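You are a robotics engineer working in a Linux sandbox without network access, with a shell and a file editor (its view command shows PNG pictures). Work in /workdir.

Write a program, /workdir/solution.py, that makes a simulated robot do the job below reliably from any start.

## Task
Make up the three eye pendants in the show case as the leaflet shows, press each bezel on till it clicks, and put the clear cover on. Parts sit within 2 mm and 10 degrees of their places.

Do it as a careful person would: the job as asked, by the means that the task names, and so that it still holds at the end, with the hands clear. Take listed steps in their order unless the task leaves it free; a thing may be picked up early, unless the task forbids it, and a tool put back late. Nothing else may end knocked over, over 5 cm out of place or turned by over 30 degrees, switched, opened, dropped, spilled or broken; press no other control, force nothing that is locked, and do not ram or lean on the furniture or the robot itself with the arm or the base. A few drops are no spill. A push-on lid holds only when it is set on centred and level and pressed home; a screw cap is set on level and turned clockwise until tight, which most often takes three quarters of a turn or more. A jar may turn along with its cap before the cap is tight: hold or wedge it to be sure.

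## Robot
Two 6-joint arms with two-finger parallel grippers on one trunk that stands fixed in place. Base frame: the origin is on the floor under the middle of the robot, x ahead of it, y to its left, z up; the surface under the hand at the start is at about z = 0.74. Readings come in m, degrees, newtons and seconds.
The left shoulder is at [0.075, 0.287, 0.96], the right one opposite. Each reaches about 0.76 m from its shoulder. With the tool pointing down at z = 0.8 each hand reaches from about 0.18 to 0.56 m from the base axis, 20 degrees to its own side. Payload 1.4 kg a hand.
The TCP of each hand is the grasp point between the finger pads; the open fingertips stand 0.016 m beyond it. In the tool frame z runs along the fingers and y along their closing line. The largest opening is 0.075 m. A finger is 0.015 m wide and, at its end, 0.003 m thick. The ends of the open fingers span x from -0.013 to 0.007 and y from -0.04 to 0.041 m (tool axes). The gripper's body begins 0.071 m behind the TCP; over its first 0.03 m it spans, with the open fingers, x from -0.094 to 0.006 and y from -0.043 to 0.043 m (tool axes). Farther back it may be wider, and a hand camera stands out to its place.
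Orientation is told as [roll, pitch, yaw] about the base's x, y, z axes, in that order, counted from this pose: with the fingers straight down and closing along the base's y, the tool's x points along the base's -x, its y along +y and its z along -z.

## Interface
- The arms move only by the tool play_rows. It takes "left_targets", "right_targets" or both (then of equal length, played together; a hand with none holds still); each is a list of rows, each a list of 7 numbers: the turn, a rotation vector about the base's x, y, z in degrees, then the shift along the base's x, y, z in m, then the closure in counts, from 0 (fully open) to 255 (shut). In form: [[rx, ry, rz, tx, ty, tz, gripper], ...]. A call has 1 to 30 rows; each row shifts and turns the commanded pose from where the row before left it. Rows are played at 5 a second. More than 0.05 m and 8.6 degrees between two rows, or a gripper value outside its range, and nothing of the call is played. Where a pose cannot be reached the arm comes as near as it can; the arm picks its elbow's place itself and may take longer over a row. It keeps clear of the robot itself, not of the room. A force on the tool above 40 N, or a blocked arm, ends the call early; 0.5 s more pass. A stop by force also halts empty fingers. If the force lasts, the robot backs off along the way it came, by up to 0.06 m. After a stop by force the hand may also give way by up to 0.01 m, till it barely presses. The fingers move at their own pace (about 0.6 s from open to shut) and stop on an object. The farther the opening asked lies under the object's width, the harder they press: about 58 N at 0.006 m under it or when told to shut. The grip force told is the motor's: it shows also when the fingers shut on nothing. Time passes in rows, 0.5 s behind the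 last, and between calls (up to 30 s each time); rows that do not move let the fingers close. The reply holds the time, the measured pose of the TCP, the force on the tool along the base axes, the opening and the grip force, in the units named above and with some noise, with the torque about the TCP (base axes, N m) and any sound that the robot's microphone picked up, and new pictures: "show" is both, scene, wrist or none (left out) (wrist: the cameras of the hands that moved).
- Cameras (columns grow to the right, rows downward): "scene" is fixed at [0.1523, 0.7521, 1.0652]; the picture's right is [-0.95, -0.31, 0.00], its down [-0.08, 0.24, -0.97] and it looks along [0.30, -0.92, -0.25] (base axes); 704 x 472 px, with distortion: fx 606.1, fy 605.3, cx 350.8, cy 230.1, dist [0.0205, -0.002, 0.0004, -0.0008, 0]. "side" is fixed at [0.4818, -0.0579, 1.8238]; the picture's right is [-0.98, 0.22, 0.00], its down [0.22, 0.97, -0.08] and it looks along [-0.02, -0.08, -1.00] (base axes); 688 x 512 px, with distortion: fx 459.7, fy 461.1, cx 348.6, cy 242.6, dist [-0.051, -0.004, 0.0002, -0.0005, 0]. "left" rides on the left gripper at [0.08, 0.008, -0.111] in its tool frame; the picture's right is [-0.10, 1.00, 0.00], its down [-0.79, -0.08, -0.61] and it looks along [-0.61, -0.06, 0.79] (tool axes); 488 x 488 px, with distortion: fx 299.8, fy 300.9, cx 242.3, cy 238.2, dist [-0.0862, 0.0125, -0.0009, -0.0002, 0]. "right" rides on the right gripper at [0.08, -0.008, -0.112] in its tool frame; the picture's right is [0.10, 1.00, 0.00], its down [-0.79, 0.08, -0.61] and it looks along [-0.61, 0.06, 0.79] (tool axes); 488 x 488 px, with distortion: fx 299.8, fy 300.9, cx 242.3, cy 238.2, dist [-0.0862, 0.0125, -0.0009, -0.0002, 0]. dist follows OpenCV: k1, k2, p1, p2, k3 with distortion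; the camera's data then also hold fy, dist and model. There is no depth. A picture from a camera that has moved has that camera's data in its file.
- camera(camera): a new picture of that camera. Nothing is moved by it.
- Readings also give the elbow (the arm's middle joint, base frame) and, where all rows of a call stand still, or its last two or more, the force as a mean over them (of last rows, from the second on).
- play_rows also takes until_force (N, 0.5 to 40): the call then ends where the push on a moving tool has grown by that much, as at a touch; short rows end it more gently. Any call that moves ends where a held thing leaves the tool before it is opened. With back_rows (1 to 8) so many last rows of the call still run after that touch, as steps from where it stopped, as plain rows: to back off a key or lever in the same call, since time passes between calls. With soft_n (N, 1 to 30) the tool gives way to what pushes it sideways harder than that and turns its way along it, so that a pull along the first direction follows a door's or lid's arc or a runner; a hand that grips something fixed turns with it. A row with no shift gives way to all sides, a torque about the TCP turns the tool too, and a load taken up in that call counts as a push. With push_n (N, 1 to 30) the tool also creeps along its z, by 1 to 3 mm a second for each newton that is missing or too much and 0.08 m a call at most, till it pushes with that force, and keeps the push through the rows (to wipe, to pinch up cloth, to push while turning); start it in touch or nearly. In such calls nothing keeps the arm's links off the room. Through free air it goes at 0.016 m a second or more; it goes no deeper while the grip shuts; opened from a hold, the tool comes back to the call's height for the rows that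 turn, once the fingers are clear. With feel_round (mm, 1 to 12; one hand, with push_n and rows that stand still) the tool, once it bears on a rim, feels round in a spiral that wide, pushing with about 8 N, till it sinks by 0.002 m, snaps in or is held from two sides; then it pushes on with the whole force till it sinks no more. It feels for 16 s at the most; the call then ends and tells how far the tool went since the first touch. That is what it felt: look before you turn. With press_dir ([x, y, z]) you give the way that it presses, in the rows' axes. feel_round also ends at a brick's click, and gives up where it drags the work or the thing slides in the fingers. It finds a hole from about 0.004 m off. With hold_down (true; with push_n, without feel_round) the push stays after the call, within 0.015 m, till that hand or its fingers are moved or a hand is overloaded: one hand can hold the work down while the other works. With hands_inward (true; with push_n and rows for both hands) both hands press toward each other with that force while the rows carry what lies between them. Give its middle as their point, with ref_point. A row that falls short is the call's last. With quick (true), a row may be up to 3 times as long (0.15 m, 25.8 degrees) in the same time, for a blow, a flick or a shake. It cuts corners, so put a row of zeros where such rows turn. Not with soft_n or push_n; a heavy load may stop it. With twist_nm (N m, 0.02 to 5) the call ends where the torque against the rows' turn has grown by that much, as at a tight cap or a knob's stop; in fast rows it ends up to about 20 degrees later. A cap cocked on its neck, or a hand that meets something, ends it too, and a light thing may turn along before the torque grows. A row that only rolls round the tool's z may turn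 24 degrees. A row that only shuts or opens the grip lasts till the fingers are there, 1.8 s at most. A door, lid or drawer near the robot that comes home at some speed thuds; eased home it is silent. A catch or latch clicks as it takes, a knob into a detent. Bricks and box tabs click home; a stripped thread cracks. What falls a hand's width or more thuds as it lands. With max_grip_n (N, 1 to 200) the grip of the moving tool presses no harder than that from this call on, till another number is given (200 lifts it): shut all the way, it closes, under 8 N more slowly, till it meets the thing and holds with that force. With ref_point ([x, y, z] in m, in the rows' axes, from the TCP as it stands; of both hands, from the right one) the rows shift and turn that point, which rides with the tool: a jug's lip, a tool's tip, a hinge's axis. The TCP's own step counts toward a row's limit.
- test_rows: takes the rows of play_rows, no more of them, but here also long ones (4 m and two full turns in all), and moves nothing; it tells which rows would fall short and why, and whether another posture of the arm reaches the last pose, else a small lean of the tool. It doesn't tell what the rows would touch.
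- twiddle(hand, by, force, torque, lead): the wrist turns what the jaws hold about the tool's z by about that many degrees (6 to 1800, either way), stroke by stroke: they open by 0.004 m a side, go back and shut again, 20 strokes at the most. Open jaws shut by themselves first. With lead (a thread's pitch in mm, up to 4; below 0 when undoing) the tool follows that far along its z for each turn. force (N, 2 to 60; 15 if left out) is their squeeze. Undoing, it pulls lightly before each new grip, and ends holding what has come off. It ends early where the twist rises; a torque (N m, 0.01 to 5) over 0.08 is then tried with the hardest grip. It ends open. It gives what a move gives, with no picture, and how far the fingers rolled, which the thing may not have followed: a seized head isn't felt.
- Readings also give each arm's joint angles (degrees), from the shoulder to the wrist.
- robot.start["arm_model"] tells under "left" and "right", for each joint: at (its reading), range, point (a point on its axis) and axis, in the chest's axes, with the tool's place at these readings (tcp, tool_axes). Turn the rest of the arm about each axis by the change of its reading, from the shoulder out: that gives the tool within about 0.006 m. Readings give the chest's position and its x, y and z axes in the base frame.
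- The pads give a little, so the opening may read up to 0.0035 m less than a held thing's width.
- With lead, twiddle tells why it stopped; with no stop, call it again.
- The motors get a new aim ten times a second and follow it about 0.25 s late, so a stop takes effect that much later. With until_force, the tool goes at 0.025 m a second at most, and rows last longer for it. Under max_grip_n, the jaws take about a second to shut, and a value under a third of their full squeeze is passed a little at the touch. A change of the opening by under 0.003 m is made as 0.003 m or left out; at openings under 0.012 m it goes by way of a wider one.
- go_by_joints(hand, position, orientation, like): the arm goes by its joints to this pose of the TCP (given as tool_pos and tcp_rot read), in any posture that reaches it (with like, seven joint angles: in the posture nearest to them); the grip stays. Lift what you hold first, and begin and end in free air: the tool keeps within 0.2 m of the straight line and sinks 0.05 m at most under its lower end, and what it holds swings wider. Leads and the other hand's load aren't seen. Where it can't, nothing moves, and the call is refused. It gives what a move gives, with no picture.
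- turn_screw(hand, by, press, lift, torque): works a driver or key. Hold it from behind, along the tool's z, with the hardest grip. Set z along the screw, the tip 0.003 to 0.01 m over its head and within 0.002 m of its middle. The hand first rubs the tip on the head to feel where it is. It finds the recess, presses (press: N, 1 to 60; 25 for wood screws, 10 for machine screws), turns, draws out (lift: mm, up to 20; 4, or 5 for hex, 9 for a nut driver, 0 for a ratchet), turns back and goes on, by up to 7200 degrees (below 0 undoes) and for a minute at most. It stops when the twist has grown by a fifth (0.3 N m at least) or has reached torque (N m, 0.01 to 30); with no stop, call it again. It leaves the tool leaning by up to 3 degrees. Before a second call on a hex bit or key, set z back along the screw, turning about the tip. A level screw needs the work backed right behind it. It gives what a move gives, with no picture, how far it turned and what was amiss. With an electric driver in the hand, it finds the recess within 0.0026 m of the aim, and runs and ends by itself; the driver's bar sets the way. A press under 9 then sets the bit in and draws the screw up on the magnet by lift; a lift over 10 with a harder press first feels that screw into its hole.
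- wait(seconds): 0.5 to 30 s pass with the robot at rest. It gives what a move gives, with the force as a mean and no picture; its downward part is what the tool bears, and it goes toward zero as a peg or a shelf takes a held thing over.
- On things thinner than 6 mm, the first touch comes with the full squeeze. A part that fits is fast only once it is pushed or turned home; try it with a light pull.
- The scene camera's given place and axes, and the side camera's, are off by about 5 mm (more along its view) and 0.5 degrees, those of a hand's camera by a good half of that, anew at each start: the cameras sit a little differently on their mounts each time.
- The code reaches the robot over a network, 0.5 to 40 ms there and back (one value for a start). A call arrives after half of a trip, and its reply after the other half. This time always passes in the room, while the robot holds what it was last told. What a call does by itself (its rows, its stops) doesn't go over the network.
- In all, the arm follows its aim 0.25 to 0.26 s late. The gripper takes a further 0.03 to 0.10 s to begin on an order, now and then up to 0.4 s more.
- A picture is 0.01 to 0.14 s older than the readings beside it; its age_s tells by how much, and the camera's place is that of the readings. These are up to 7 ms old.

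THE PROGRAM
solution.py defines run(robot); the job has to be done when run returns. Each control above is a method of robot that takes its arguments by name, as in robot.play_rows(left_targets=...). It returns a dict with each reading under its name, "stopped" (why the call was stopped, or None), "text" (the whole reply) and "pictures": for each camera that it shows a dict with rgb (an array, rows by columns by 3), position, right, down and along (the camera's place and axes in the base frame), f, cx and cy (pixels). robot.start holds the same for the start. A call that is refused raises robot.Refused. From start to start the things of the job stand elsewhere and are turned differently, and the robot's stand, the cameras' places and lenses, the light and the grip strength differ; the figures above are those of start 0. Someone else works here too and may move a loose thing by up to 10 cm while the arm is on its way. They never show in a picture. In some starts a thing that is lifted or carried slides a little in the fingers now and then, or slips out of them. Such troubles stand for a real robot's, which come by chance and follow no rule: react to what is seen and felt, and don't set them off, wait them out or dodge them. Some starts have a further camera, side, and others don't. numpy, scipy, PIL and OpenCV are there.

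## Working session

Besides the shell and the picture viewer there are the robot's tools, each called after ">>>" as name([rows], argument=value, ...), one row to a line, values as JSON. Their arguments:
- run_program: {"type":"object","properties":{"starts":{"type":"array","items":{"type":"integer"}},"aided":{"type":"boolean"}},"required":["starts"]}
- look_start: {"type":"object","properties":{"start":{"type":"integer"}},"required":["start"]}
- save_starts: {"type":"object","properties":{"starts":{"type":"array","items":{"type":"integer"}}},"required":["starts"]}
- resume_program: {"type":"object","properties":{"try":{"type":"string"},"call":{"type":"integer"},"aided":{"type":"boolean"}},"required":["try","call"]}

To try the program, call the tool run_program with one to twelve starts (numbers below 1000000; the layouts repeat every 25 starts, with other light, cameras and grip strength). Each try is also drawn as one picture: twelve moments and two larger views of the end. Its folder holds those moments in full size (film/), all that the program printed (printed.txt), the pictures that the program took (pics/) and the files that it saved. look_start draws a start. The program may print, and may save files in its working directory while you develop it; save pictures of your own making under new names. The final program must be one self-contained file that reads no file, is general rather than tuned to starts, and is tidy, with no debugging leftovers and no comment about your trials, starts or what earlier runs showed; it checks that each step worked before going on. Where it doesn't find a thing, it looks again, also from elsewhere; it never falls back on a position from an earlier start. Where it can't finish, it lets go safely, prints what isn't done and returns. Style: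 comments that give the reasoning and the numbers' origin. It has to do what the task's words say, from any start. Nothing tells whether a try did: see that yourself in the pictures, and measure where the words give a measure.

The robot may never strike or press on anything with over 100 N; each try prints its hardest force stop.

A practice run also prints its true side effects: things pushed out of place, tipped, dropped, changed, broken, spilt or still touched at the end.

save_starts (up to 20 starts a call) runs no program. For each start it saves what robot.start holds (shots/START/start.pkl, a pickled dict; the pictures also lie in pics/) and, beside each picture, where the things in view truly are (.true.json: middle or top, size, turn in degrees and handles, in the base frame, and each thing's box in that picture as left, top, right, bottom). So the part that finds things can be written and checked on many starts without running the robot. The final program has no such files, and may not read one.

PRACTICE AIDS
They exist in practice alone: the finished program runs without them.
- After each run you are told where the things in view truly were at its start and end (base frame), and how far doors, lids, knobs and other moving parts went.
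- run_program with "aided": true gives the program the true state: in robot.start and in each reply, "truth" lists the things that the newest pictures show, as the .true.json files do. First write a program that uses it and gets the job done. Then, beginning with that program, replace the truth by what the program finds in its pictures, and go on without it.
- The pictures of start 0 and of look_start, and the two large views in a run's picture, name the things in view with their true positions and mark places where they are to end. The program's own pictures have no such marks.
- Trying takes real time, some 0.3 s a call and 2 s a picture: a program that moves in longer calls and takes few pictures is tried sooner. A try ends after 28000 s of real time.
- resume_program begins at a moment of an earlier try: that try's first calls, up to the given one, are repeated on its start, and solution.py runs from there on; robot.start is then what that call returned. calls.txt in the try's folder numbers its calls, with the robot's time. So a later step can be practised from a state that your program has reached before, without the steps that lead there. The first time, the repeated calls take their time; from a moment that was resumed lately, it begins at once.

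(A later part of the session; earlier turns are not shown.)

```bash
cd /workdir && cat src/a_base.py src/b_arm.py
```

```text
"""Make up three eye pendants in the show case and put its cover on."""
import functools

import cv2
import numpy as np
from scipy import ndimage
from scipy.spatial.transform import Rotation

MM, DEG = 0.001, np.pi / 180
TABLE = 0.74
X, Y, Z = np.eye(3)


class Trouble(Exception):
    """A step did not come off; the message says what was seen or felt."""


class Lost(Trouble):
    """A thing was looked for from all round, in vain."""


# ---------------------------------------------------------------- geometry

def turn(axis, angle):
    """Rotation matrix about a unit axis; a stack of them for an array of angles."""
    cross = np.cross(np.eye(3), axis)
    angle = np.asarray(angle, float)[..., None, None]
    return np.eye(3) + np.sin(angle) * cross + (1 - np.cos(angle)) * (cross @ cross)


def frame(axes=np.eye(3), origin=(0, 0, 0)):
    """A 4 x 4 pose, or a stack of poses."""
    axes, origin = np.asarray(axes), np.asarray(origin)
    pose = np.zeros(np.broadcast_shapes(axes.shape[:-2], origin.shape[:-1]) + (4, 4))
    pose[..., :3, :3], pose[..., :3, 3], pose[..., 3, 3] = axes, origin, 1
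    return pose


def small(twist):
    """The pose that turns by twist[:3] and shifts by twist[3:]."""
    return frame(cv2.Rodrigues(np.array(twist[:3], float))[0], twist[3:])


def twist_of(pose):
    return np.r_[Rotation.from_matrix(pose[:3, :3]).as_rotvec(), pose[:3, 3]]


def carry(pose, points):
    return np.asarray(points) @ pose[:3, :3].T + pose[:3, 3]


def wrap(angle, period=2 * np.pi):
    return (angle + period / 2) % period - period / 2


def heading(vector):
    return np.arctan2(vector[..., 1], vector[..., 0])


def level(angle):
    """The level unit vector with this heading."""
    return np.stack([np.cos(angle), np.sin(angle), np.zeros_like(angle)], -1)


def hand_axes(yaw, lean):
    """Tool axes with a level closing line and the fingers leaning out along the heading yaw."""
    return turn(Z, yaw) @ turn(Y, np.pi - np.asarray(lean))


inv, norm = np.linalg.inv, np.linalg.norm

# ---------------------------------------------------------------- the arm's links

# Link lengths and ranges are those of robot.start["arm_model"].
SHOULDER = np.array([0.06, 0.3, 0.9598])
JOINT_AXES = [Z, Y, Y, Y, X, Z]
LINKS = np.array([[0.02, 0, 0], [0, 0, 0.264], [-0.0602, 0, 0.245], [0, 0, 0.074],
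                  [0, 0, 0], [0.044, 0, 0.1662]])
# The ranges are cut short by the few degrees that friction and a press add to a motor's aim.
LOWEST = np.array([-100, -30, 27, -78, -75, -110]) * DEG
HIGHEST = np.array([100, 110, 165, 82, 75, 110]) * DEG


def link_frames(side, q):
    """The frame behind each of the six joints, and the tool's."""
    axes, origin, frames = np.eye(3), SHOULDER * [1, side, 1], []
    for axis, angle, link in zip(JOINT_AXES, q, LINKS):
        axes = axes @ turn(axis, angle)
        frames.append(frame(axes, origin))
        origin = origin + axes @ link
    return frames + [frame(axes, origin)]


def tool_pose(side, q):
    return link_frames(side, q)[-1]


def jacobian(side, q, point=(0, 0, 0)):
    """Turn and shift of a point of the tool for a unit turn of each joint (base axes)."""
    *frames, tool = link_frames(side, q)
    axes = np.array([f[:3, :3] @ axis for f, axis in zip(frames, JOINT_AXES)])
    levers = carry(tool, point) - np.array([f[:3, 3] for f in frames])
    return np.vstack([axes.T, np.cross(axes, levers).T])


def solve_joints(side, pose):
    """Joint angles for a tool pose or a stack of them.

    A pose too far away gives the nearest one, with the elbow just outside its range.
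    """
    axes = pose[..., :3, :3]
    wrist = pose[..., :3, 3] - axes @ LINKS[5] - SHOULDER * [1, side, 1]
    swing = heading(wrist)
    axes = turn(Z, -swing) @ axes
    tilt = -np.arcsin(np.clip(axes[..., 1, 2], -1, 1))
    pitch = np.arctan2(axes[..., 0, 2], axes[..., 2, 2]) % (2 * np.pi)
    roll = heading((turn(X, -tilt) @ turn(Y, -pitch) @ axes)[..., 0])
    out = norm(wrist[..., :2], axis=-1) - LINKS[0, 0] - LINKS[3, 2] * np.sin(pitch)
    up = wrist[..., 2] - LINKS[3, 2] * np.cos(pitch)
    upper, fore = LINKS[1, 2], norm(LINKS[2])
    cosine = (out**2 + up**2 - upper**2 - fore**2) / (2 * upper * fore)
    bend = np.arccos(np.clip(cosine, -1, np.cos(13 * DEG)))
    lift = np.arctan2(out, up) - np.arctan2(fore * np.sin(bend), upper + fore * np.cos(bend))
    elbow = bend + np.arctan2(-LINKS[2, 0], LINKS[2, 2])
    return np.stack([swing, lift, elbow, pitch - lift - elbow, tilt, roll], -1)


def in_range(q):
    return ((q >= LOWEST) & (q <= HIGHEST)).all(-1)


# ---------------------------------------------------------------- moving an arm

# A joint comes to rest short of its aim by about this much, whichever way it went.
FRICTION = np.array([0.35, 0.9, 0.45, 0.4, 0.42, 0.45]) * DEG
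# Torque for a radian between aim and joint, from pressing the fingertips on the table.
STIFFNESS = np.array([80, 76, 80, 19, 15, 12.])
WIDEST = 0.075
# The fingertips' corner on the camera's side (tool frame): their lowest point when they lean out.
TIP = np.array([0.006, 0, 0.016])


def hand_outline(opening):
    """Points on the outside of the fingers, the gripper's body and the camera (tool frame)."""
    points = []
    for up in np.array([0, 4, 9, 16, 25, 36, 50, 67]) * MM:
        # A finger is a wedge: 10 mm by 3 mm at its end, and wider on the side away from the camera.
        for x in np.linspace(TIP[0], -0.004 - 0.95 * up - 6 * up**2, 3 + int(up / 0.012)):
            for y in (opening / 2, opening / 2 + 0.003 + 0.3 * up):
                points += [(x, y, TIP[2] - up), (x, -y, TIP[2] - up)]
    for x, z in ((0.097, -0.098), (0.111, -0.116), (0.063, -0.124)):
        points += [(x, y, z) for y in (-0.03, -0.01, 0.01, 0.03)]
    return np.array(points)


def span(poses):
    """The least and the greatest y of the wrist, the gripper's body and the camera, each taken as a ball."""
    middles, radii = np.array([-LINKS[5], (-0.044, 0, -0.1), (0.095, 0, -0.112)]), [0.07, 0.066, 0.035]
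    across = poses[..., 1, :3] @ middles.T + poses[..., 1, 3:]
    return (across - radii).min(-1), (across + radii).max(-1)


class Arm:
    """One arm, steered joint by joint.

    Friction holds each joint anywhere within a band round its aim. So the aims are kept as joint
    angles, each is set beyond its goal by the friction, and the rows are worked out from them.
    """

    def __init__(self, robot, name):
        self.robot, self.name = robot, name
        self.side = 1 if name == "left" else -1
        self.closure = 0
        self.read(robot.start)
        self.aim = self.q.copy()
        self.sag = np.zeros(6)      # middle of the friction band, learnt from each move's end
        # The hand's range of y. It ends 3 cm short of the other, parked hand, and on the right at a wall,
        # which is taken to be close by till pictures tell more.
        self.lane = [-0.22, np.inf] if self.side > 0 else [-0.39, 0.22]
        self.snaps = 0              # how many the microphone has heard
        self.true_pose = lambda q: tool_pose(self.side, q)      # the Rig puts a better one here

    def read(self, reply):
        """Take in a reply. Joint angles and tool pose are both rounded; together they are finer."""
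        def told(what):
            return np.array(reply[f"{self.name}_{what}"], float)

        mirror = np.where([1, 0, 0, 0, 1, 1], -self.side, 1)
        q = (np.delete(told("joint angles"), 2) - [0, 0, 0, 0, 90, 0]) * DEG * mirror
        axes = Rotation.from_euler("xyz", told("tcp_rot"), degrees=True).as_matrix() @ turn(Y, np.pi)
        own = tool_pose(self.side, q)
        miss = np.r_[twist_of(frame(axes) @ inv(own))[:3], told("tool_pos") - own[:3, 3]]
        weight = 1 / np.repeat([0.06 * DEG, 0.1 * MM, 0.035 * DEG], [3, 3, 6])
        system = np.vstack([jacobian(self.side, q), np.eye(6)]) * weight[:, None]
        self.q = q + np.linalg.lstsq(system, np.r_[miss, np.zeros(6)] * weight, rcond=None)[0]
        self.force, self.moment = told("wrist_force"), told("moment")
        self.opening, self.squeeze = float(told("gripper_width")), float(told("grasp_force"))

    def rows_to(self, aim):
        """Rows that take the aim there on a straight line in joint space, within a row's limits."""
        for count in range(1, 200):
            poses = [tool_pose(self.side, q) for q in np.linspace(self.aim, aim, count + 1)]
            rows = np.array([[*twist_of(b @ inv(a))[:3] / DEG, *(b - a)[:3, 3], self.closure]
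                             for a, b in zip(poses, poses[1:])])
            if norm(rows[:, :3], axis=1).max() < 8 and norm(rows[:, 3:6], axis=1).max() < 0.04:
                break
        self.aim = np.array(aim)
        return rows.tolist()

    def play(self, aims, **options):
        rows = [row for aim in aims for row in self.rows_to(aim)]
        for first in range(0, len(rows), 30):
            reply = self.robot.play_rows(**{f"{self.name}_targets": rows[first:first + 30]}, **options)
            self.read(reply)
            self.snaps += any(word in str(reply.get("heard")) for word in ("snap", "click"))
            if reply["stopped"] or "out of reach" in reply["text"]:
                # The rest of the rows is lost, so the aim is taken from what the motors bear.
                load = jacobian(self.side, self.q).T @ np.r_[self.moment, self.force]
                self.aim, self.sag = self.q - load / STIFFNESS, np.zeros(6)
                raise Trouble(f"the {self.name} arm was stopped: {reply['stopped'] or 'out of reach'}")

    def follow(self, path, learn=0.6):
        """Go through these joint angles, and rest in the middle of the friction band.

        This share of the miss at the end corrects the band's middle; it is 0 where the hand touches something.
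        """
        path = np.array([self.q, *path])
        way = np.clip(np.diff(path, axis=0) / (0.3 * DEG), -1, 1)
        aims = path[1:] + self.sag + way * FRICTION
        self.play([*aims, aims[-1], path[-1] + self.sag])
        self.sag += learn * np.clip(path[-1] - self.q, -DEG, DEG) * np.abs(way[-1])

    def raised(self, q, height):
        """The posture with the tool this much higher, or the nearest that the joints allow."""
        return self.shifted(q, height * Z)

    def shifted(self, q, shift):
        pose = frame(origin=shift) @ tool_pose(self.side, q)
        return np.clip(solve_joints(self.side, pose), LOWEST, HIGHEST)

    def lowest(self, q):
        return carry(self.true_pose(q), hand_outline(self.opening))[:, 2].min()

    def drawn_in(self, q):
        """The posture with the fingertips near enough to swing clear of the leaflets at the back."""
        out = (carry(self.true_pose(q), TIP) - SHOULDER * [1, self.side, 1]) * [1, 1, 0]
        return self.shifted(q, out * min(0, 0.58 / norm(out) - 1))

    def upward(self, q, floor):
        """A path straight up from a posture till all of the hand is above the floor."""
        short = floor - self.lowest(q)
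        steps = int(np.ceil(short / 0.02))
        return [self.raised(q, short * (k + 1) / steps) for k in range(steps)]

    def travel(self, goal, floor=TABLE + 0.075):
        """Up, across and down to a posture. The default floor clears the cover's knob by 2 cm."""
        up, down = self.upward(self.q, floor), self.upward(goal, floor)
        corners = [(up or [self.q])[-1], (down or [goal])[-1]]
        if abs(goal[0] - self.q[0]) > 8 * DEG:
            corners[1:1] = map(self.drawn_in, corners)
        across = [q for a, b in zip(corners, corners[1:]) if np.abs(b - a).max() > 1e-6
                  for q in np.linspace(a, b, int(np.abs(b - a).max() / (6 * DEG)) + 2)[1:]]
        for q in across[:-1]:
            while self.lowest(q) < floor - 0.008:
                q[1] -= 0.5 * DEG
            while span(self.true_pose(q))[0] < self.lane[0] - 0.004:
                q[0] += 0.5 * DEG
        path = [*up, *across, *down[-2::-1]]
        self.follow(path + [goal] if down or not path else path)

    def rise(self, height):
        """Straight up, slowly at first."""
        self.follow([self.raised(self.q, share * height) for share in (0.2, 0.5, 1)])

    def posture(self, bearing, reach, height, lean, swing=0):
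        """Joint angles with the tool this far out; a positive bearing or swing is toward the other arm."""
        origin = SHOULDER * [1, self.side, 0] + reach * level(-self.side * bearing) + height * Z
        axes = hand_axes(-self.side * (bearing + swing), lean)
        return np.clip(solve_joints(self.side, frame(axes, origin)), LOWEST, HIGHEST)

    def park(self):
        """Out of the other arm's way."""
        self.travel(self.posture(0, 0.26, 0.97, 0))

    def lever(self, q):
        """How far the fingertips sink for a radian of the shoulder joint."""
        return -jacobian(self.side, q, TIP)[5, 1]

    def sink(self, depth):
        """Lower the hand by the shoulder joint alone: the others stick, and so add no scatter."""
        aim = self.aim.copy()
        aim[1] = self.q[1] + self.sag[1] + FRICTION[1] + depth / self.lever(self.q)
        self.play([*np.linspace(self.aim, aim, 4)[1:], aim])

    def tip_height(self):
        return carry(self.true_pose(self.q), TIP)[2]

    def land(self, depth):
        """Sink by about this much and on till the fingertips rest on something."""
        self.sink(depth + 2 * MM)
        for _ in range(4):
            before = self.tip_height()
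            self.sink(5 * MM)
            if before - self.tip_height() < 1.2 * MM:
                return
        raise Trouble("the fingers found nothing to rest on")

    def push(self, force, point=TIP, rows=3):
        """Bear on something with this force at this point of the tool; no force relaxes the arm."""
        wind = jacobian(self.side, self.q, point)[3:].T @ force / STIFFNESS
        aim = self.q + self.sag + wind + np.clip(wind, -FRICTION, FRICTION)
        self.play([*np.linspace(self.aim, aim, rows + 1)[1:], aim])

    def grip(self, opening, force=None):
        self.closure = int(round(np.clip(255 * (1 - opening / WIDEST), 0, 255)))
        self.play([self.aim], **({"max_grip_n": force} if force else {}))
```

```bash
cd /workdir && cat src/c_view.py src/d_case.py
```

```text
# ---------------------------------------------------------------- where the hands truly are

class Rig:
    """Kalman filter for what the readings do not show, and for the place of the case.

    For each arm it holds the joints' zero errors, their give under the arm's own weight and the
    camera's shift on its mount. Pictures of the case and of the fingertips correct them.
    """
    ZERO, GIVE, MOUNT = slice(0, 6), slice(6, 12), slice(12, 18)
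    # Sizes of these errors, from fitting them to some hundred pictures of the case.
    USUAL_GIVE = np.array([0, 0.07, 0, 0.55, 1.2, 0]) * DEG
    SPREAD = np.r_[np.array([0.8, 1.5, 1.4, 1.4, 1.9, 2.7, 0, 0.05, 0.1, 0.2, 0.9, 0]) * DEG,
                   [0.3 * DEG] * 3, [4 * MM] * 3]
    PLAY = 0.14 * DEG
    # Rough masses of the links behind joints 2 to 6, and their middles in the links' frames.
    MASSES = [(1.3, (0, 0, 0.13)), (1.0, (-0.03, 0, 0.12)), (0.45, (0, 0, 0.05)),
              (0.4, (0, 0, 0)), (0.7, (0.004, 0, 0.066))]

    def __init__(self, robot, arms):
        self.state = np.r_[np.tile(np.r_[np.zeros(6), self.USUAL_GIVE, np.zeros(6)], 2), np.zeros(3)]
        self.doubt = np.diag(np.r_[self.SPREAD, self.SPREAD, np.zeros(3)] ** 2)
        self.mounts = {}
        self.contents = []      # hulls of what lies in the case, in its frame
        for arm in arms:
            arm.true_pose = functools.partial(self.tool, arm)
            picture = robot.start["pictures"][arm.name]
            axes = Rotation.from_matrix(np.array([picture[k] for k in ("right", "down", "along")]).T)
            self.mounts[arm] = inv(tool_pose(arm.side, arm.q)) @ frame(axes.as_matrix(), picture["position"])

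    def own(self, arm):
        return self.state[:18] if arm.side > 0 else self.state[18:36]

    def error(self, arm, q):
        """How far each joint truly is from its reading."""
        frames = link_frames(arm.side, q)[:6]
        middles = np.array([carry(f, middle) for f, (_, middle) in zip(frames[1:], self.MASSES)])
        weights = np.outer([mass for mass, _ in self.MASSES], -9.81 * Z)
        moments = np.cumsum(np.cross(middles, weights)[::-1], 0)[::-1]
        moments -= np.cross([f[:3, 3] for f in frames[1:]], np.cumsum(weights[::-1], 0)[::-1])
        torque = np.r_[0, [m @ f[:3, :3] @ axis for m, f, axis in zip(moments, frames[1:], JOINT_AXES[1:])]]
        return self.own(arm)[self.ZERO] + self.own(arm)[self.GIVE] * torque

    def tool(self, arm, q=None):
        q = arm.q if q is None else q
        return tool_pose(arm.side, q + self.error(arm, q))

    def joints(self, arm, pose):
        """The readings at which the tool truly has this pose."""
        q = solve_joints(arm.side, pose)
        return q - self.error(arm, q - self.error(arm, q))

    def mount(self, arm):
        return self.mounts[arm] @ small(self.own(arm)[self.MOUNT])

    def camera(self, arm, q):
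        return self.tool(arm, q) @ self.mount(arm)

    @property
    def case(self):
        """The case's frame: on the table under its middle, x along it, the rings' gaps toward +y."""
        x, y, yaw = self.state[36:]
        return frame(turn(Z, yaw), (x, y, TABLE))

    def put_case(self, pose):
        """Start afresh on the case, at about this pose."""
        self.state[36:] = *pose[:2, 3], heading(pose[:3, 0])
        self.doubt[36:], self.doubt[:, 36:] = 0, 0
        self.loosen_case(0.05, 15 * DEG)

    def loosen_case(self, shift, twist):
        self.doubt[36:, 36:] += np.diag(np.square([shift, shift, twist]))

    def slope(self, miss):
        """Derivative of miss() by the state."""
        base, columns = miss(), []
        for k in range(len(self.state)):
            self.state[k] += 1e-6
            columns.append((miss() - base) / 1e-6)
            self.state[k] -= 1e-6
        return np.array(columns).T

    def surprise(self, miss, noise):
        """How far a measurement lies from what is expected, in standard deviations."""
        slope, off = self.slope(miss), miss()
        return np.sqrt(off @ inv(slope @ self.doubt @ slope.T + noise) @ off)

    def learn(self, miss, noise):
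        """Take in a measurement: miss() is zero but for noise of this covariance."""
        before = self.state.copy()
        for _ in range(2):
            slope = self.slope(miss)
            gain = self.doubt @ slope.T @ inv(slope @ self.doubt @ slope.T + noise)
            self.state = before - gain @ (miss() + slope @ (before - self.state))
        self.doubt -= gain @ slope @ self.doubt

    def touch(self, arm, height):
        """The fingertips rest on something at this height."""
        measurement = (lambda: np.array([arm.tip_height() - height])), np.eye(1) * (1.2 * MM) ** 2
        if self.surprise(*measurement) < 4:
            self.learn(*measurement)

    def play(self, arm, q, pose):
        """Covariance that the joints' play gives to a pose seen from the hand, in that pose's axes."""
        effect = np.kron(np.eye(2), pose[:3, :3].T) @ jacobian(
            arm.side, q, (inv(self.tool(arm, q)) @ pose)[:3, 3])
        return effect @ effect.T * self.PLAY**2


# ---------------------------------------------------------------- pictures

TABLE_COLOUR = np.array([0.8, 0.9, 1.0], np.float32)


class View:
    """A picture of a hand's camera, scaled so that the blue-grey table has TABLE_COLOUR."""

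    def __init__(self, rig, arm, picture):
        self.rig, self.arm, self.q, self.opening = rig, arm, arm.q.copy(), arm.opening
        self.focal = np.array([picture["f"], picture.get("fy", picture["f"])])
        self.centre = np.array([picture["cx"], picture["cy"]])
        self.dist = np.array(picture.get("dist", np.zeros(5)), float)
        rgb = picture["rgb"].astype(np.float32)
        self.size = np.array(rgb.shape[1::-1])
        self.hand = self.hand_mask()
        # The table is the bluest large thing in sight.
        colours = cv2.blur(rgb, (5, 5))[~self.hand][::7]
        colours = colours[colours[:, 2] > 0.5 * np.percentile(colours[:, 2], 90)]
        blueness = np.log((colours[:, 2] + 1) / (colours[:, 0] + 1))
        table = np.median(colours[blueness > np.percentile(blueness, 93) - 0.15], 0)
        self.image = rgb * (TABLE_COLOUR / np.maximum(table, 1))
        # Colour limits lie round the colours measured in many lights.
        red, green, blue = np.moveaxis(np.maximum(cv2.GaussianBlur(self.image, None, 0.6), 0.004), -1, 0)
        blueness = np.log(blue / red)
        around = cv2.medianBlur(np.uint8(np.clip(blueness + 0.5, 0, 1)[::4, ::4] * 255), 41) / 255 - 0.5
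        grey = (blueness > -0.6) & (red > 0.3)
        self.has = {
            "table": (blueness > -0.08) & (blueness < 0.6) & (green < 1.1 * blue) & (blue > 0.3),
            "red": (red > 2.4 * green + 0.02) & (red > 1.8 * blue),
            "gold": (green > 0.62 * red) & (green < 0.92 * red) & (blue < 0.36 * red) & (red > 0.2),
            "grey": grey,
            "silver": grey & (cv2.resize(around, rgb.shape[1::-1]) - blueness > 0.08),
            "black": (np.maximum(red, blue) < 0.25) & (red < 2 * blue + 0.03),
            "green": (green > 1.15 * red) & (green > 1.15 * blue) & (green > 0.1),
            "blue": (blue > 1.75 * red) & (blue > 0.2),
            "orange": (green > 0.35 * red) & (green < 0.76 * red) & (blue < 0.32 * red) & (red > 0.25)}

    @property
    def pose(self):
        return self.rig.camera(self.arm, self.q)

    def pixels(self, points):
        """Pixels of points in the camera's frame."""
        flat = np.clip(points[..., :2] / np.maximum(points[..., 2:], 1e-3), -1.4, 1.4)
        x, y, r2 = flat[..., 0], flat[..., 1], (flat**2).sum(-1)
        k1, k2, p1, p2, k3 = self.dist
        bulge = 1 + r2 * (k1 + r2 * (k2 + r2 * k3))
        return np.stack([x * bulge + 2 * p1 * x * y + p2 * (r2 + 2 * x * x),
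                         y * bulge + p1 * (r2 + 2 * y * y) + 2 * p2 * x * y], -1) * self.focal + self.centre

    def sample(self, pixels, image=None):
        return cv2.remap(self.image if image is None else image, np.float32(pixels), None,
                         cv2.INTER_CUBIC, borderMode=cv2.BORDER_REPLICATE)

    def share(self, pixels, mask):
        """A mask's value at these pixels, from 0 to 1; 0 where the picture does not show them."""
        return cv2.remap(np.float32(mask & ~self.hand), np.float32(pixels), None, cv2.INTER_LINEAR)

    def shows(self, pixels, hidden=None):
        """Whether these pixels are in the picture and not hidden (by the hand, if no mask is given)."""
        at = np.clip(np.round(pixels).astype(int), 0, self.size - 1)
        hidden = self.hand if hidden is None else hidden
        return ((pixels > 2) & (pixels < self.size - 3)).all(-1) & ~hidden[at[..., 1], at[..., 0]]

    def covered(self, shapes, margin):
        """Mask of these convex shapes (each a set of points in the camera's frame), widened by pixels."""
        mask = np.zeros(self.size[::-1], np.uint8)
        for points in shapes:
            cv2.fillConvexPoly(mask, cv2.convexHull(np.round(self.pixels(points)).astype(np.int32)), 1)
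        return cv2.dilate(mask, np.ones((2 * margin + 1,) * 2)) > 0

    def hand_mask(self):
        fingers = hand_outline(self.opening + 1e-4)
        fingers = fingers[fingers[:, 0] < 0.01]
        body = [(x, y, z) for x in (-0.094, 0.008) for y in (-0.075, 0.075) for z in (-0.052, -0.11)]
        shapes = (fingers[fingers[:, 1] < 0], fingers[fingers[:, 1] > 0], body)
        return self.covered([carry(inv(self.rig.mount(self.arm)), shape) for shape in shapes], 2)

    def from_above(self, plane, shape, step):
        """Pixels of a grid on this plane's x and y, with the plane's origin in its middle."""
        rows, columns = [(np.arange(count) - count // 2) * step for count in shape]
        seen = inv(self.pose) @ plane
        return np.float32(self.pixels(
            seen[:3, 3] + rows[:, None, None] * seen[:3, 0] + columns[:, None] * seen[:3, 1]))

    def find_edges(self, pixels, normals, colours, reach):
        """The strongest edge within reach pixels of each point, across its line, and its strength.

        A row of colours weighs red, green and blue to something that rises along the normal;
        a row of zeros stands for any change.
        """
        steps = np.arange(-reach - 1.5, reach + 1.6, 0.5)
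        line = pixels[:, None] + steps[:, None] * normals[:, None]
        beside = normals[:, None, ::-1] * [1, -1]
        profile = (self.sample(line - beside) + self.sample(line) + self.sample(line + beside)) / 3
        change, steps = profile[:, 4:] - profile[:, :-4], steps[2:-2]
        rise = np.where(colours.any(1)[:, None], (change * colours[:, None]).sum(-1), norm(change, axis=-1))
        peaks = (rise[:, 1:-1] >= rise[:, :-2]) & (rise[:, 1:-1] >= rise[:, 2:])
        best = np.argmax(peaks * rise[:, 1:-1] * np.exp(-0.7 * (steps[1:-1] / reach) ** 2), 1)
        each = np.arange(len(best))
        before, top, after = (rise[each, best + k] for k in range(3))
        finer = np.clip((before - after) / np.minimum(2 * (before - 2 * top + after), -1e-6), -1, 1)
        return pixels + (steps[best + 1] + 0.5 * finer)[:, None] * normals, top * peaks[each, best]


class Fit:
    """A model's edges fitted to a view, starting from a pose (base frame) with this covariance.

    edges(eye) gives points, their lines' directions and colour weights in the model's frame, as seen
    from eye. The search narrows through reaches (pixels). Results: pose, info (inverse covariance
    from the picture alone), count of points in sight, and share of those that lie on an edge.
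    """
    # Neighbouring points err alike, so each counts as less sure than its 0.25 pixel of scatter.
    NOISE = 1.0

    def __init__(self, view, edges, pose, doubt, reaches, hidden=None, faint=0.035):
        camera = view.pose
        start = seen = inv(camera) @ pose
        prior = inv(doubt + 1e-12 * np.eye(6))
        for reach in reaches:
            points, lines, colours = edges(inv(seen)[:3, 3])
            pixels = view.pixels(carry(seen, points))
            motion = (view.pixels(carry(seen, points + 1e-5 * np.eye(3)[:, None])) - pixels) / 1e-5
            along = np.einsum("kni,nk->ni", motion, lines)
            normals = along[:, ::-1] * [-1, 1] / (norm(along, axis=1)[:, None] + 1e-12)
            hits, strength = view.find_edges(pixels, normals, colours, reach)
            sight = view.shows(pixels, hidden)
            used = sight & view.shows(hits, hidden) & (strength > faint)
            across = np.einsum("kni,ni->nk", motion, normals)
            slope = np.hstack([np.cross(points, across), across])
            miss = offset = ((hits - pixels) * normals).sum(1)
            strayed = prior @ twist_of(inv(start) @ seen)
            for _ in range(5):
                weight = used / (1 + (miss / (0.25 * reach)) ** 2) / self.NOISE**2
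                self.info = slope.T @ (slope * weight[:, None])
                step = np.linalg.solve(self.info + prior, slope.T @ (weight * offset) - strayed)
                miss = offset - slope @ step
            seen = seen @ small(step)
        self.pose, self.seen = camera @ seen, seen
        self.count = sight.sum()
        self.share = (used & (np.abs(miss) < 0.8)).sum() / max(self.count, 1)
        self.trace = pixels, used, miss, sight  #DBG


def spread(tilt, twist, across, up):
    """Covariance of a pose whose z stands upright."""
    return np.diag(np.square([tilt, tilt, twist, across, across, up]))


def outline(circles, angles, eye, side):
    """Points and directions of the outline that circles (radius, height) round z have from eye.

    side is 1 for the outline of a body and -1 for that of a hole through it.
    """
    circles, out = np.asarray(circles), level(angles)
    points = out[:, None] * circles[:, :1] + Z * circles[:, 1:]
    rays = points - eye
    best = np.argmax(side * np.arctan2((rays * out[:, None]).sum(-1), -rays[..., 2]), 1)
    return points[np.arange(len(angles)), best], level(angles + np.pi / 2)


def box_sides(half, counts):
    """Points along a level rectangle, their lines' directions and the outward normals."""
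    parts = []
    for k, out in enumerate(level(np.arange(4) * np.pi / 2)):
        line = np.cross(Z, out)
        offsets = np.linspace(-1, 1, counts[1 - k % 2]) * (half[1 - k % 2] - 0.004)
        points = out * half[k % 2] + np.outer(offsets, line)
        parts.append(np.stack(np.broadcast_arrays(points, line, out)))
    return np.concatenate(parts, 1)


def box_corners(half, low, high):
    return np.array([(x * half[0], y * half[1], z) for x in (-1, 1) for y in (-1, 1) for z in (low, high)])


def find_fingertips(rig, arm, views):
    """Correct the camera's mount by the open fingertips, which are dark in every view."""
    brightest = np.percentile([view.image.mean(2) for view in views], 70, axis=0).astype(np.float32)
    # The corner that shows stands 2.4 mm short of where the finger touches.
    tips = TIP - 2.4 * MM * Z + np.outer([-1, 1], Y) * (views[0].opening / 2 + 1.5 * MM)

    def expected():
        return views[0].pixels(carry(inv(rig.mount(arm)), tips))

    found = []
    for corner in expected() - 35:
        grid = np.stack(np.meshgrid(*np.arange(280)[None] / 4 + corner[:, None]), -1)
        patch = views[0].sample(grid, brightest)
        dark = patch < (np.percentile(patch, 2) + np.median(patch[:40])) / 2
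        _, labels = cv2.connectedComponents(dark.astype(np.uint8))
        if not dark[-1].any():
            raise Trouble(f"the {arm.name} camera does not show the fingertips")
        rows, columns = np.nonzero(labels == np.argmax(np.bincount(labels[-1][dark[-1]])))
        found.append(corner + np.array([columns[rows < rows.min() + 10].mean(), rows.min()]) / 4)
    rig.learn(lambda: (expected() - found).ravel(), np.eye(4) * 0.3**2)
    for view in views:
        view.hand = view.hand_mask()


# ---------------------------------------------------------------- the case

# Measured in pictures: a wooden base, a red pad on it, and on that three brass rings with a gap.
BASE_HALF, BASE_TOP = np.array([96, 43]) * MM, 17.3 * MM
PAD_HALF, PAD_TOP = np.array([87, 32.8]) * MM, 26 * MM
RING_TOP = 30 * MM
RING = np.array([(24.6, 26), (24.6, 30), (20.7, 30), (20, 29.2), (20, 26)]) * MM
SEATS = np.array([(x, -3, 26) for x in (-56.5, 0, 56.5)]) * MM


def case_edges(view, pose):
    """The case's edges for Fit, with colour weights suited to this picture."""
    # Red less a multiple of green is high on the pad and low on brass, whether lit or shaded.
    spokes = SEATS[:, None, None] + 4 * MM * Z + (level(np.linspace(120, 420, 30) * DEG)[:, None]
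                                                   * np.linspace(16, 29, 14)[:, None] * MM)
    pixels = view.pixels(carry(inv(view.pose) @ pose, spokes.reshape(90, 14, 3)))
    colours = view.sample(pixels)
    green = colours[..., 1] * (view.shows(pixels) & (colours[..., 0] > 1.2 * colours[..., 2]))
    brass = colours[np.arange(90), green.argmax(1)][green.max(1) >= np.percentile(green.max(1), 60)]
    ratio = np.clip(np.median(brass[:, 0] / (brass[:, 1] + 0.01)), 0.9, 1.6)
    into_pad, out_of_pad, onto_table = np.array([(0.6, -ratio, 0), (-0.45, ratio, 0), (0, 0, 0.5)])

    def edges(eye):
        parts = []
        for seat in SEATS * [1, 1, 0]:
            for side in (1, -1):
                points, lines = outline(RING, np.linspace(118, 422, 40) * DEG, eye - seat, side)
                parts.append((points + seat, lines, np.tile(side * into_pad, (len(points), 1))))
        for half, low, high, colour in ((PAD_HALF, BASE_TOP, PAD_TOP, out_of_pad),
                                        (BASE_HALF, 0, BASE_TOP, onto_table)):
            points, lines, out = box_sides(half, (24, 10))
            facing = ((eye - points) * out).sum(1) > 0
            points = points + np.outer(np.where(facing, low, high), Z)
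            # The pad hides the base's far edges from a low eye; the base's foot is lost in its shadow.
            sight = points + (eye - points) * (PAD_TOP - BASE_TOP) / (eye[2] - BASE_TOP)
            keep = (half is PAD_HALF) | ~facing & (np.abs(sight[:, :2]) > PAD_HALF + 2 * MM).any(1)
            parts.append((points[keep], lines[keep], np.tile(colour, (keep.sum(), 1))))
        return [np.vstack(column) for column in zip(*parts)]

    return edges


def red_patches(view):
    """Pose and area of each large red patch, taken to lie at the height of the pad."""
    step, plane = 2 * MM, frame(origin=(*view.pose[:2, 3], TABLE + PAD_TOP))
    red = np.uint8(view.share(view.from_above(plane, (450, 450), step), view.has["red"]) > 0.5)
    red = cv2.morphologyEx(red, cv2.MORPH_CLOSE, np.ones((11, 11)))
    for contour in cv2.findContours(red, cv2.RETR_EXTERNAL, cv2.CHAIN_APPROX_NONE)[0]:
        if cv2.contourArea(contour) * step**2 > PAD_HALF.prod():
            (column, row), (wide, high), angle = cv2.minAreaRect(contour)
            yaw = (90 if wide > high else 0) * DEG - angle * DEG
            yield plane @ frame(turn(Z, yaw), ((row - 225) * step, (column - 225) * step, -PAD_TOP))


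def fit_case(view, pose, doubt, wide, least=0.7):
    """A fit of the case with at least this share of its edges found, starting from this pose, or None."""
    for reaches in [(16, 12, 9, 7, 5)] * wide + [(5, 4, 3, 2, 2)]:
        contents = [carry(inv(view.pose) @ pose, shape) for shape in view.rig.contents]
        fit = Fit(view, case_edges(view, pose), pose, doubt, reaches, view.hand | view.covered(contents, 1))
        pose = fit.pose
    return fit if fit.share > least and fit.count > (110 if wide else 35) else None


def spot_case(views):
    """The best fit of the case in these views, with no idea of where it is: (view, fit) or None."""
    fits = [(view, fit_case(view, patch @ frame(turn(Z, flip)), spread(4 * DEG, 8 * DEG, 0.015, 0.01), True))
            for view in views for patch in red_patches(view) for flip in (0, np.pi)]
    return max(((view, fit) for view, fit in fits if fit and fit.pose[2, 2] > 0.95),
               key=lambda pair: pair[1].share ** 3 * pair[1].count, default=None)


def learn_case(view, fit):
    rig = view.rig
    noise = (inv(fit.info + 1e-6 * np.eye(6)) + spread(0.25 * DEG, 0.1 * DEG, 0.3 * MM, 0.3 * MM)
             + rig.play(view.arm, view.q, fit.pose))
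    measurement = (lambda: twist_of(inv(view.pose @ fit.seen) @ rig.case)), noise
    dbg("   case", fit.share, fit.count, "surprise", rig.surprise(*measurement), measurement[0]() * np.repeat([1 / DEG, 1e3], 3))  #DBG
    if rig.surprise(*measurement) > 5.5:
        rig.put_case(fit.pose)      # no error of the arm explains that: the case has been moved
    rig.learn(*measurement)


def follow_case(view):
    """Fit the case where it is thought to be, else anywhere in the view, and learn from that."""
    rig, expected = view.rig, inv(view.pose) @ view.rig.case
    slope = rig.slope(lambda: twist_of(inv(view.pose @ expected) @ rig.case))
    doubt = (slope @ rig.doubt @ slope.T + rig.play(view.arm, view.q, rig.case)
             + spread(0.2 * DEG, 0.2 * DEG, MM, 0.5 * MM))
    fit = fit_case(view, rig.case, doubt, False) or fit_case(view, rig.case, 9 * doubt, True)
    if not fit:
        _, fit = spot_case([view]) or (view, fit_case(view, rig.case, doubt, False, 0.6))
    if fit:
        learn_case(view, fit)
    return fit
```

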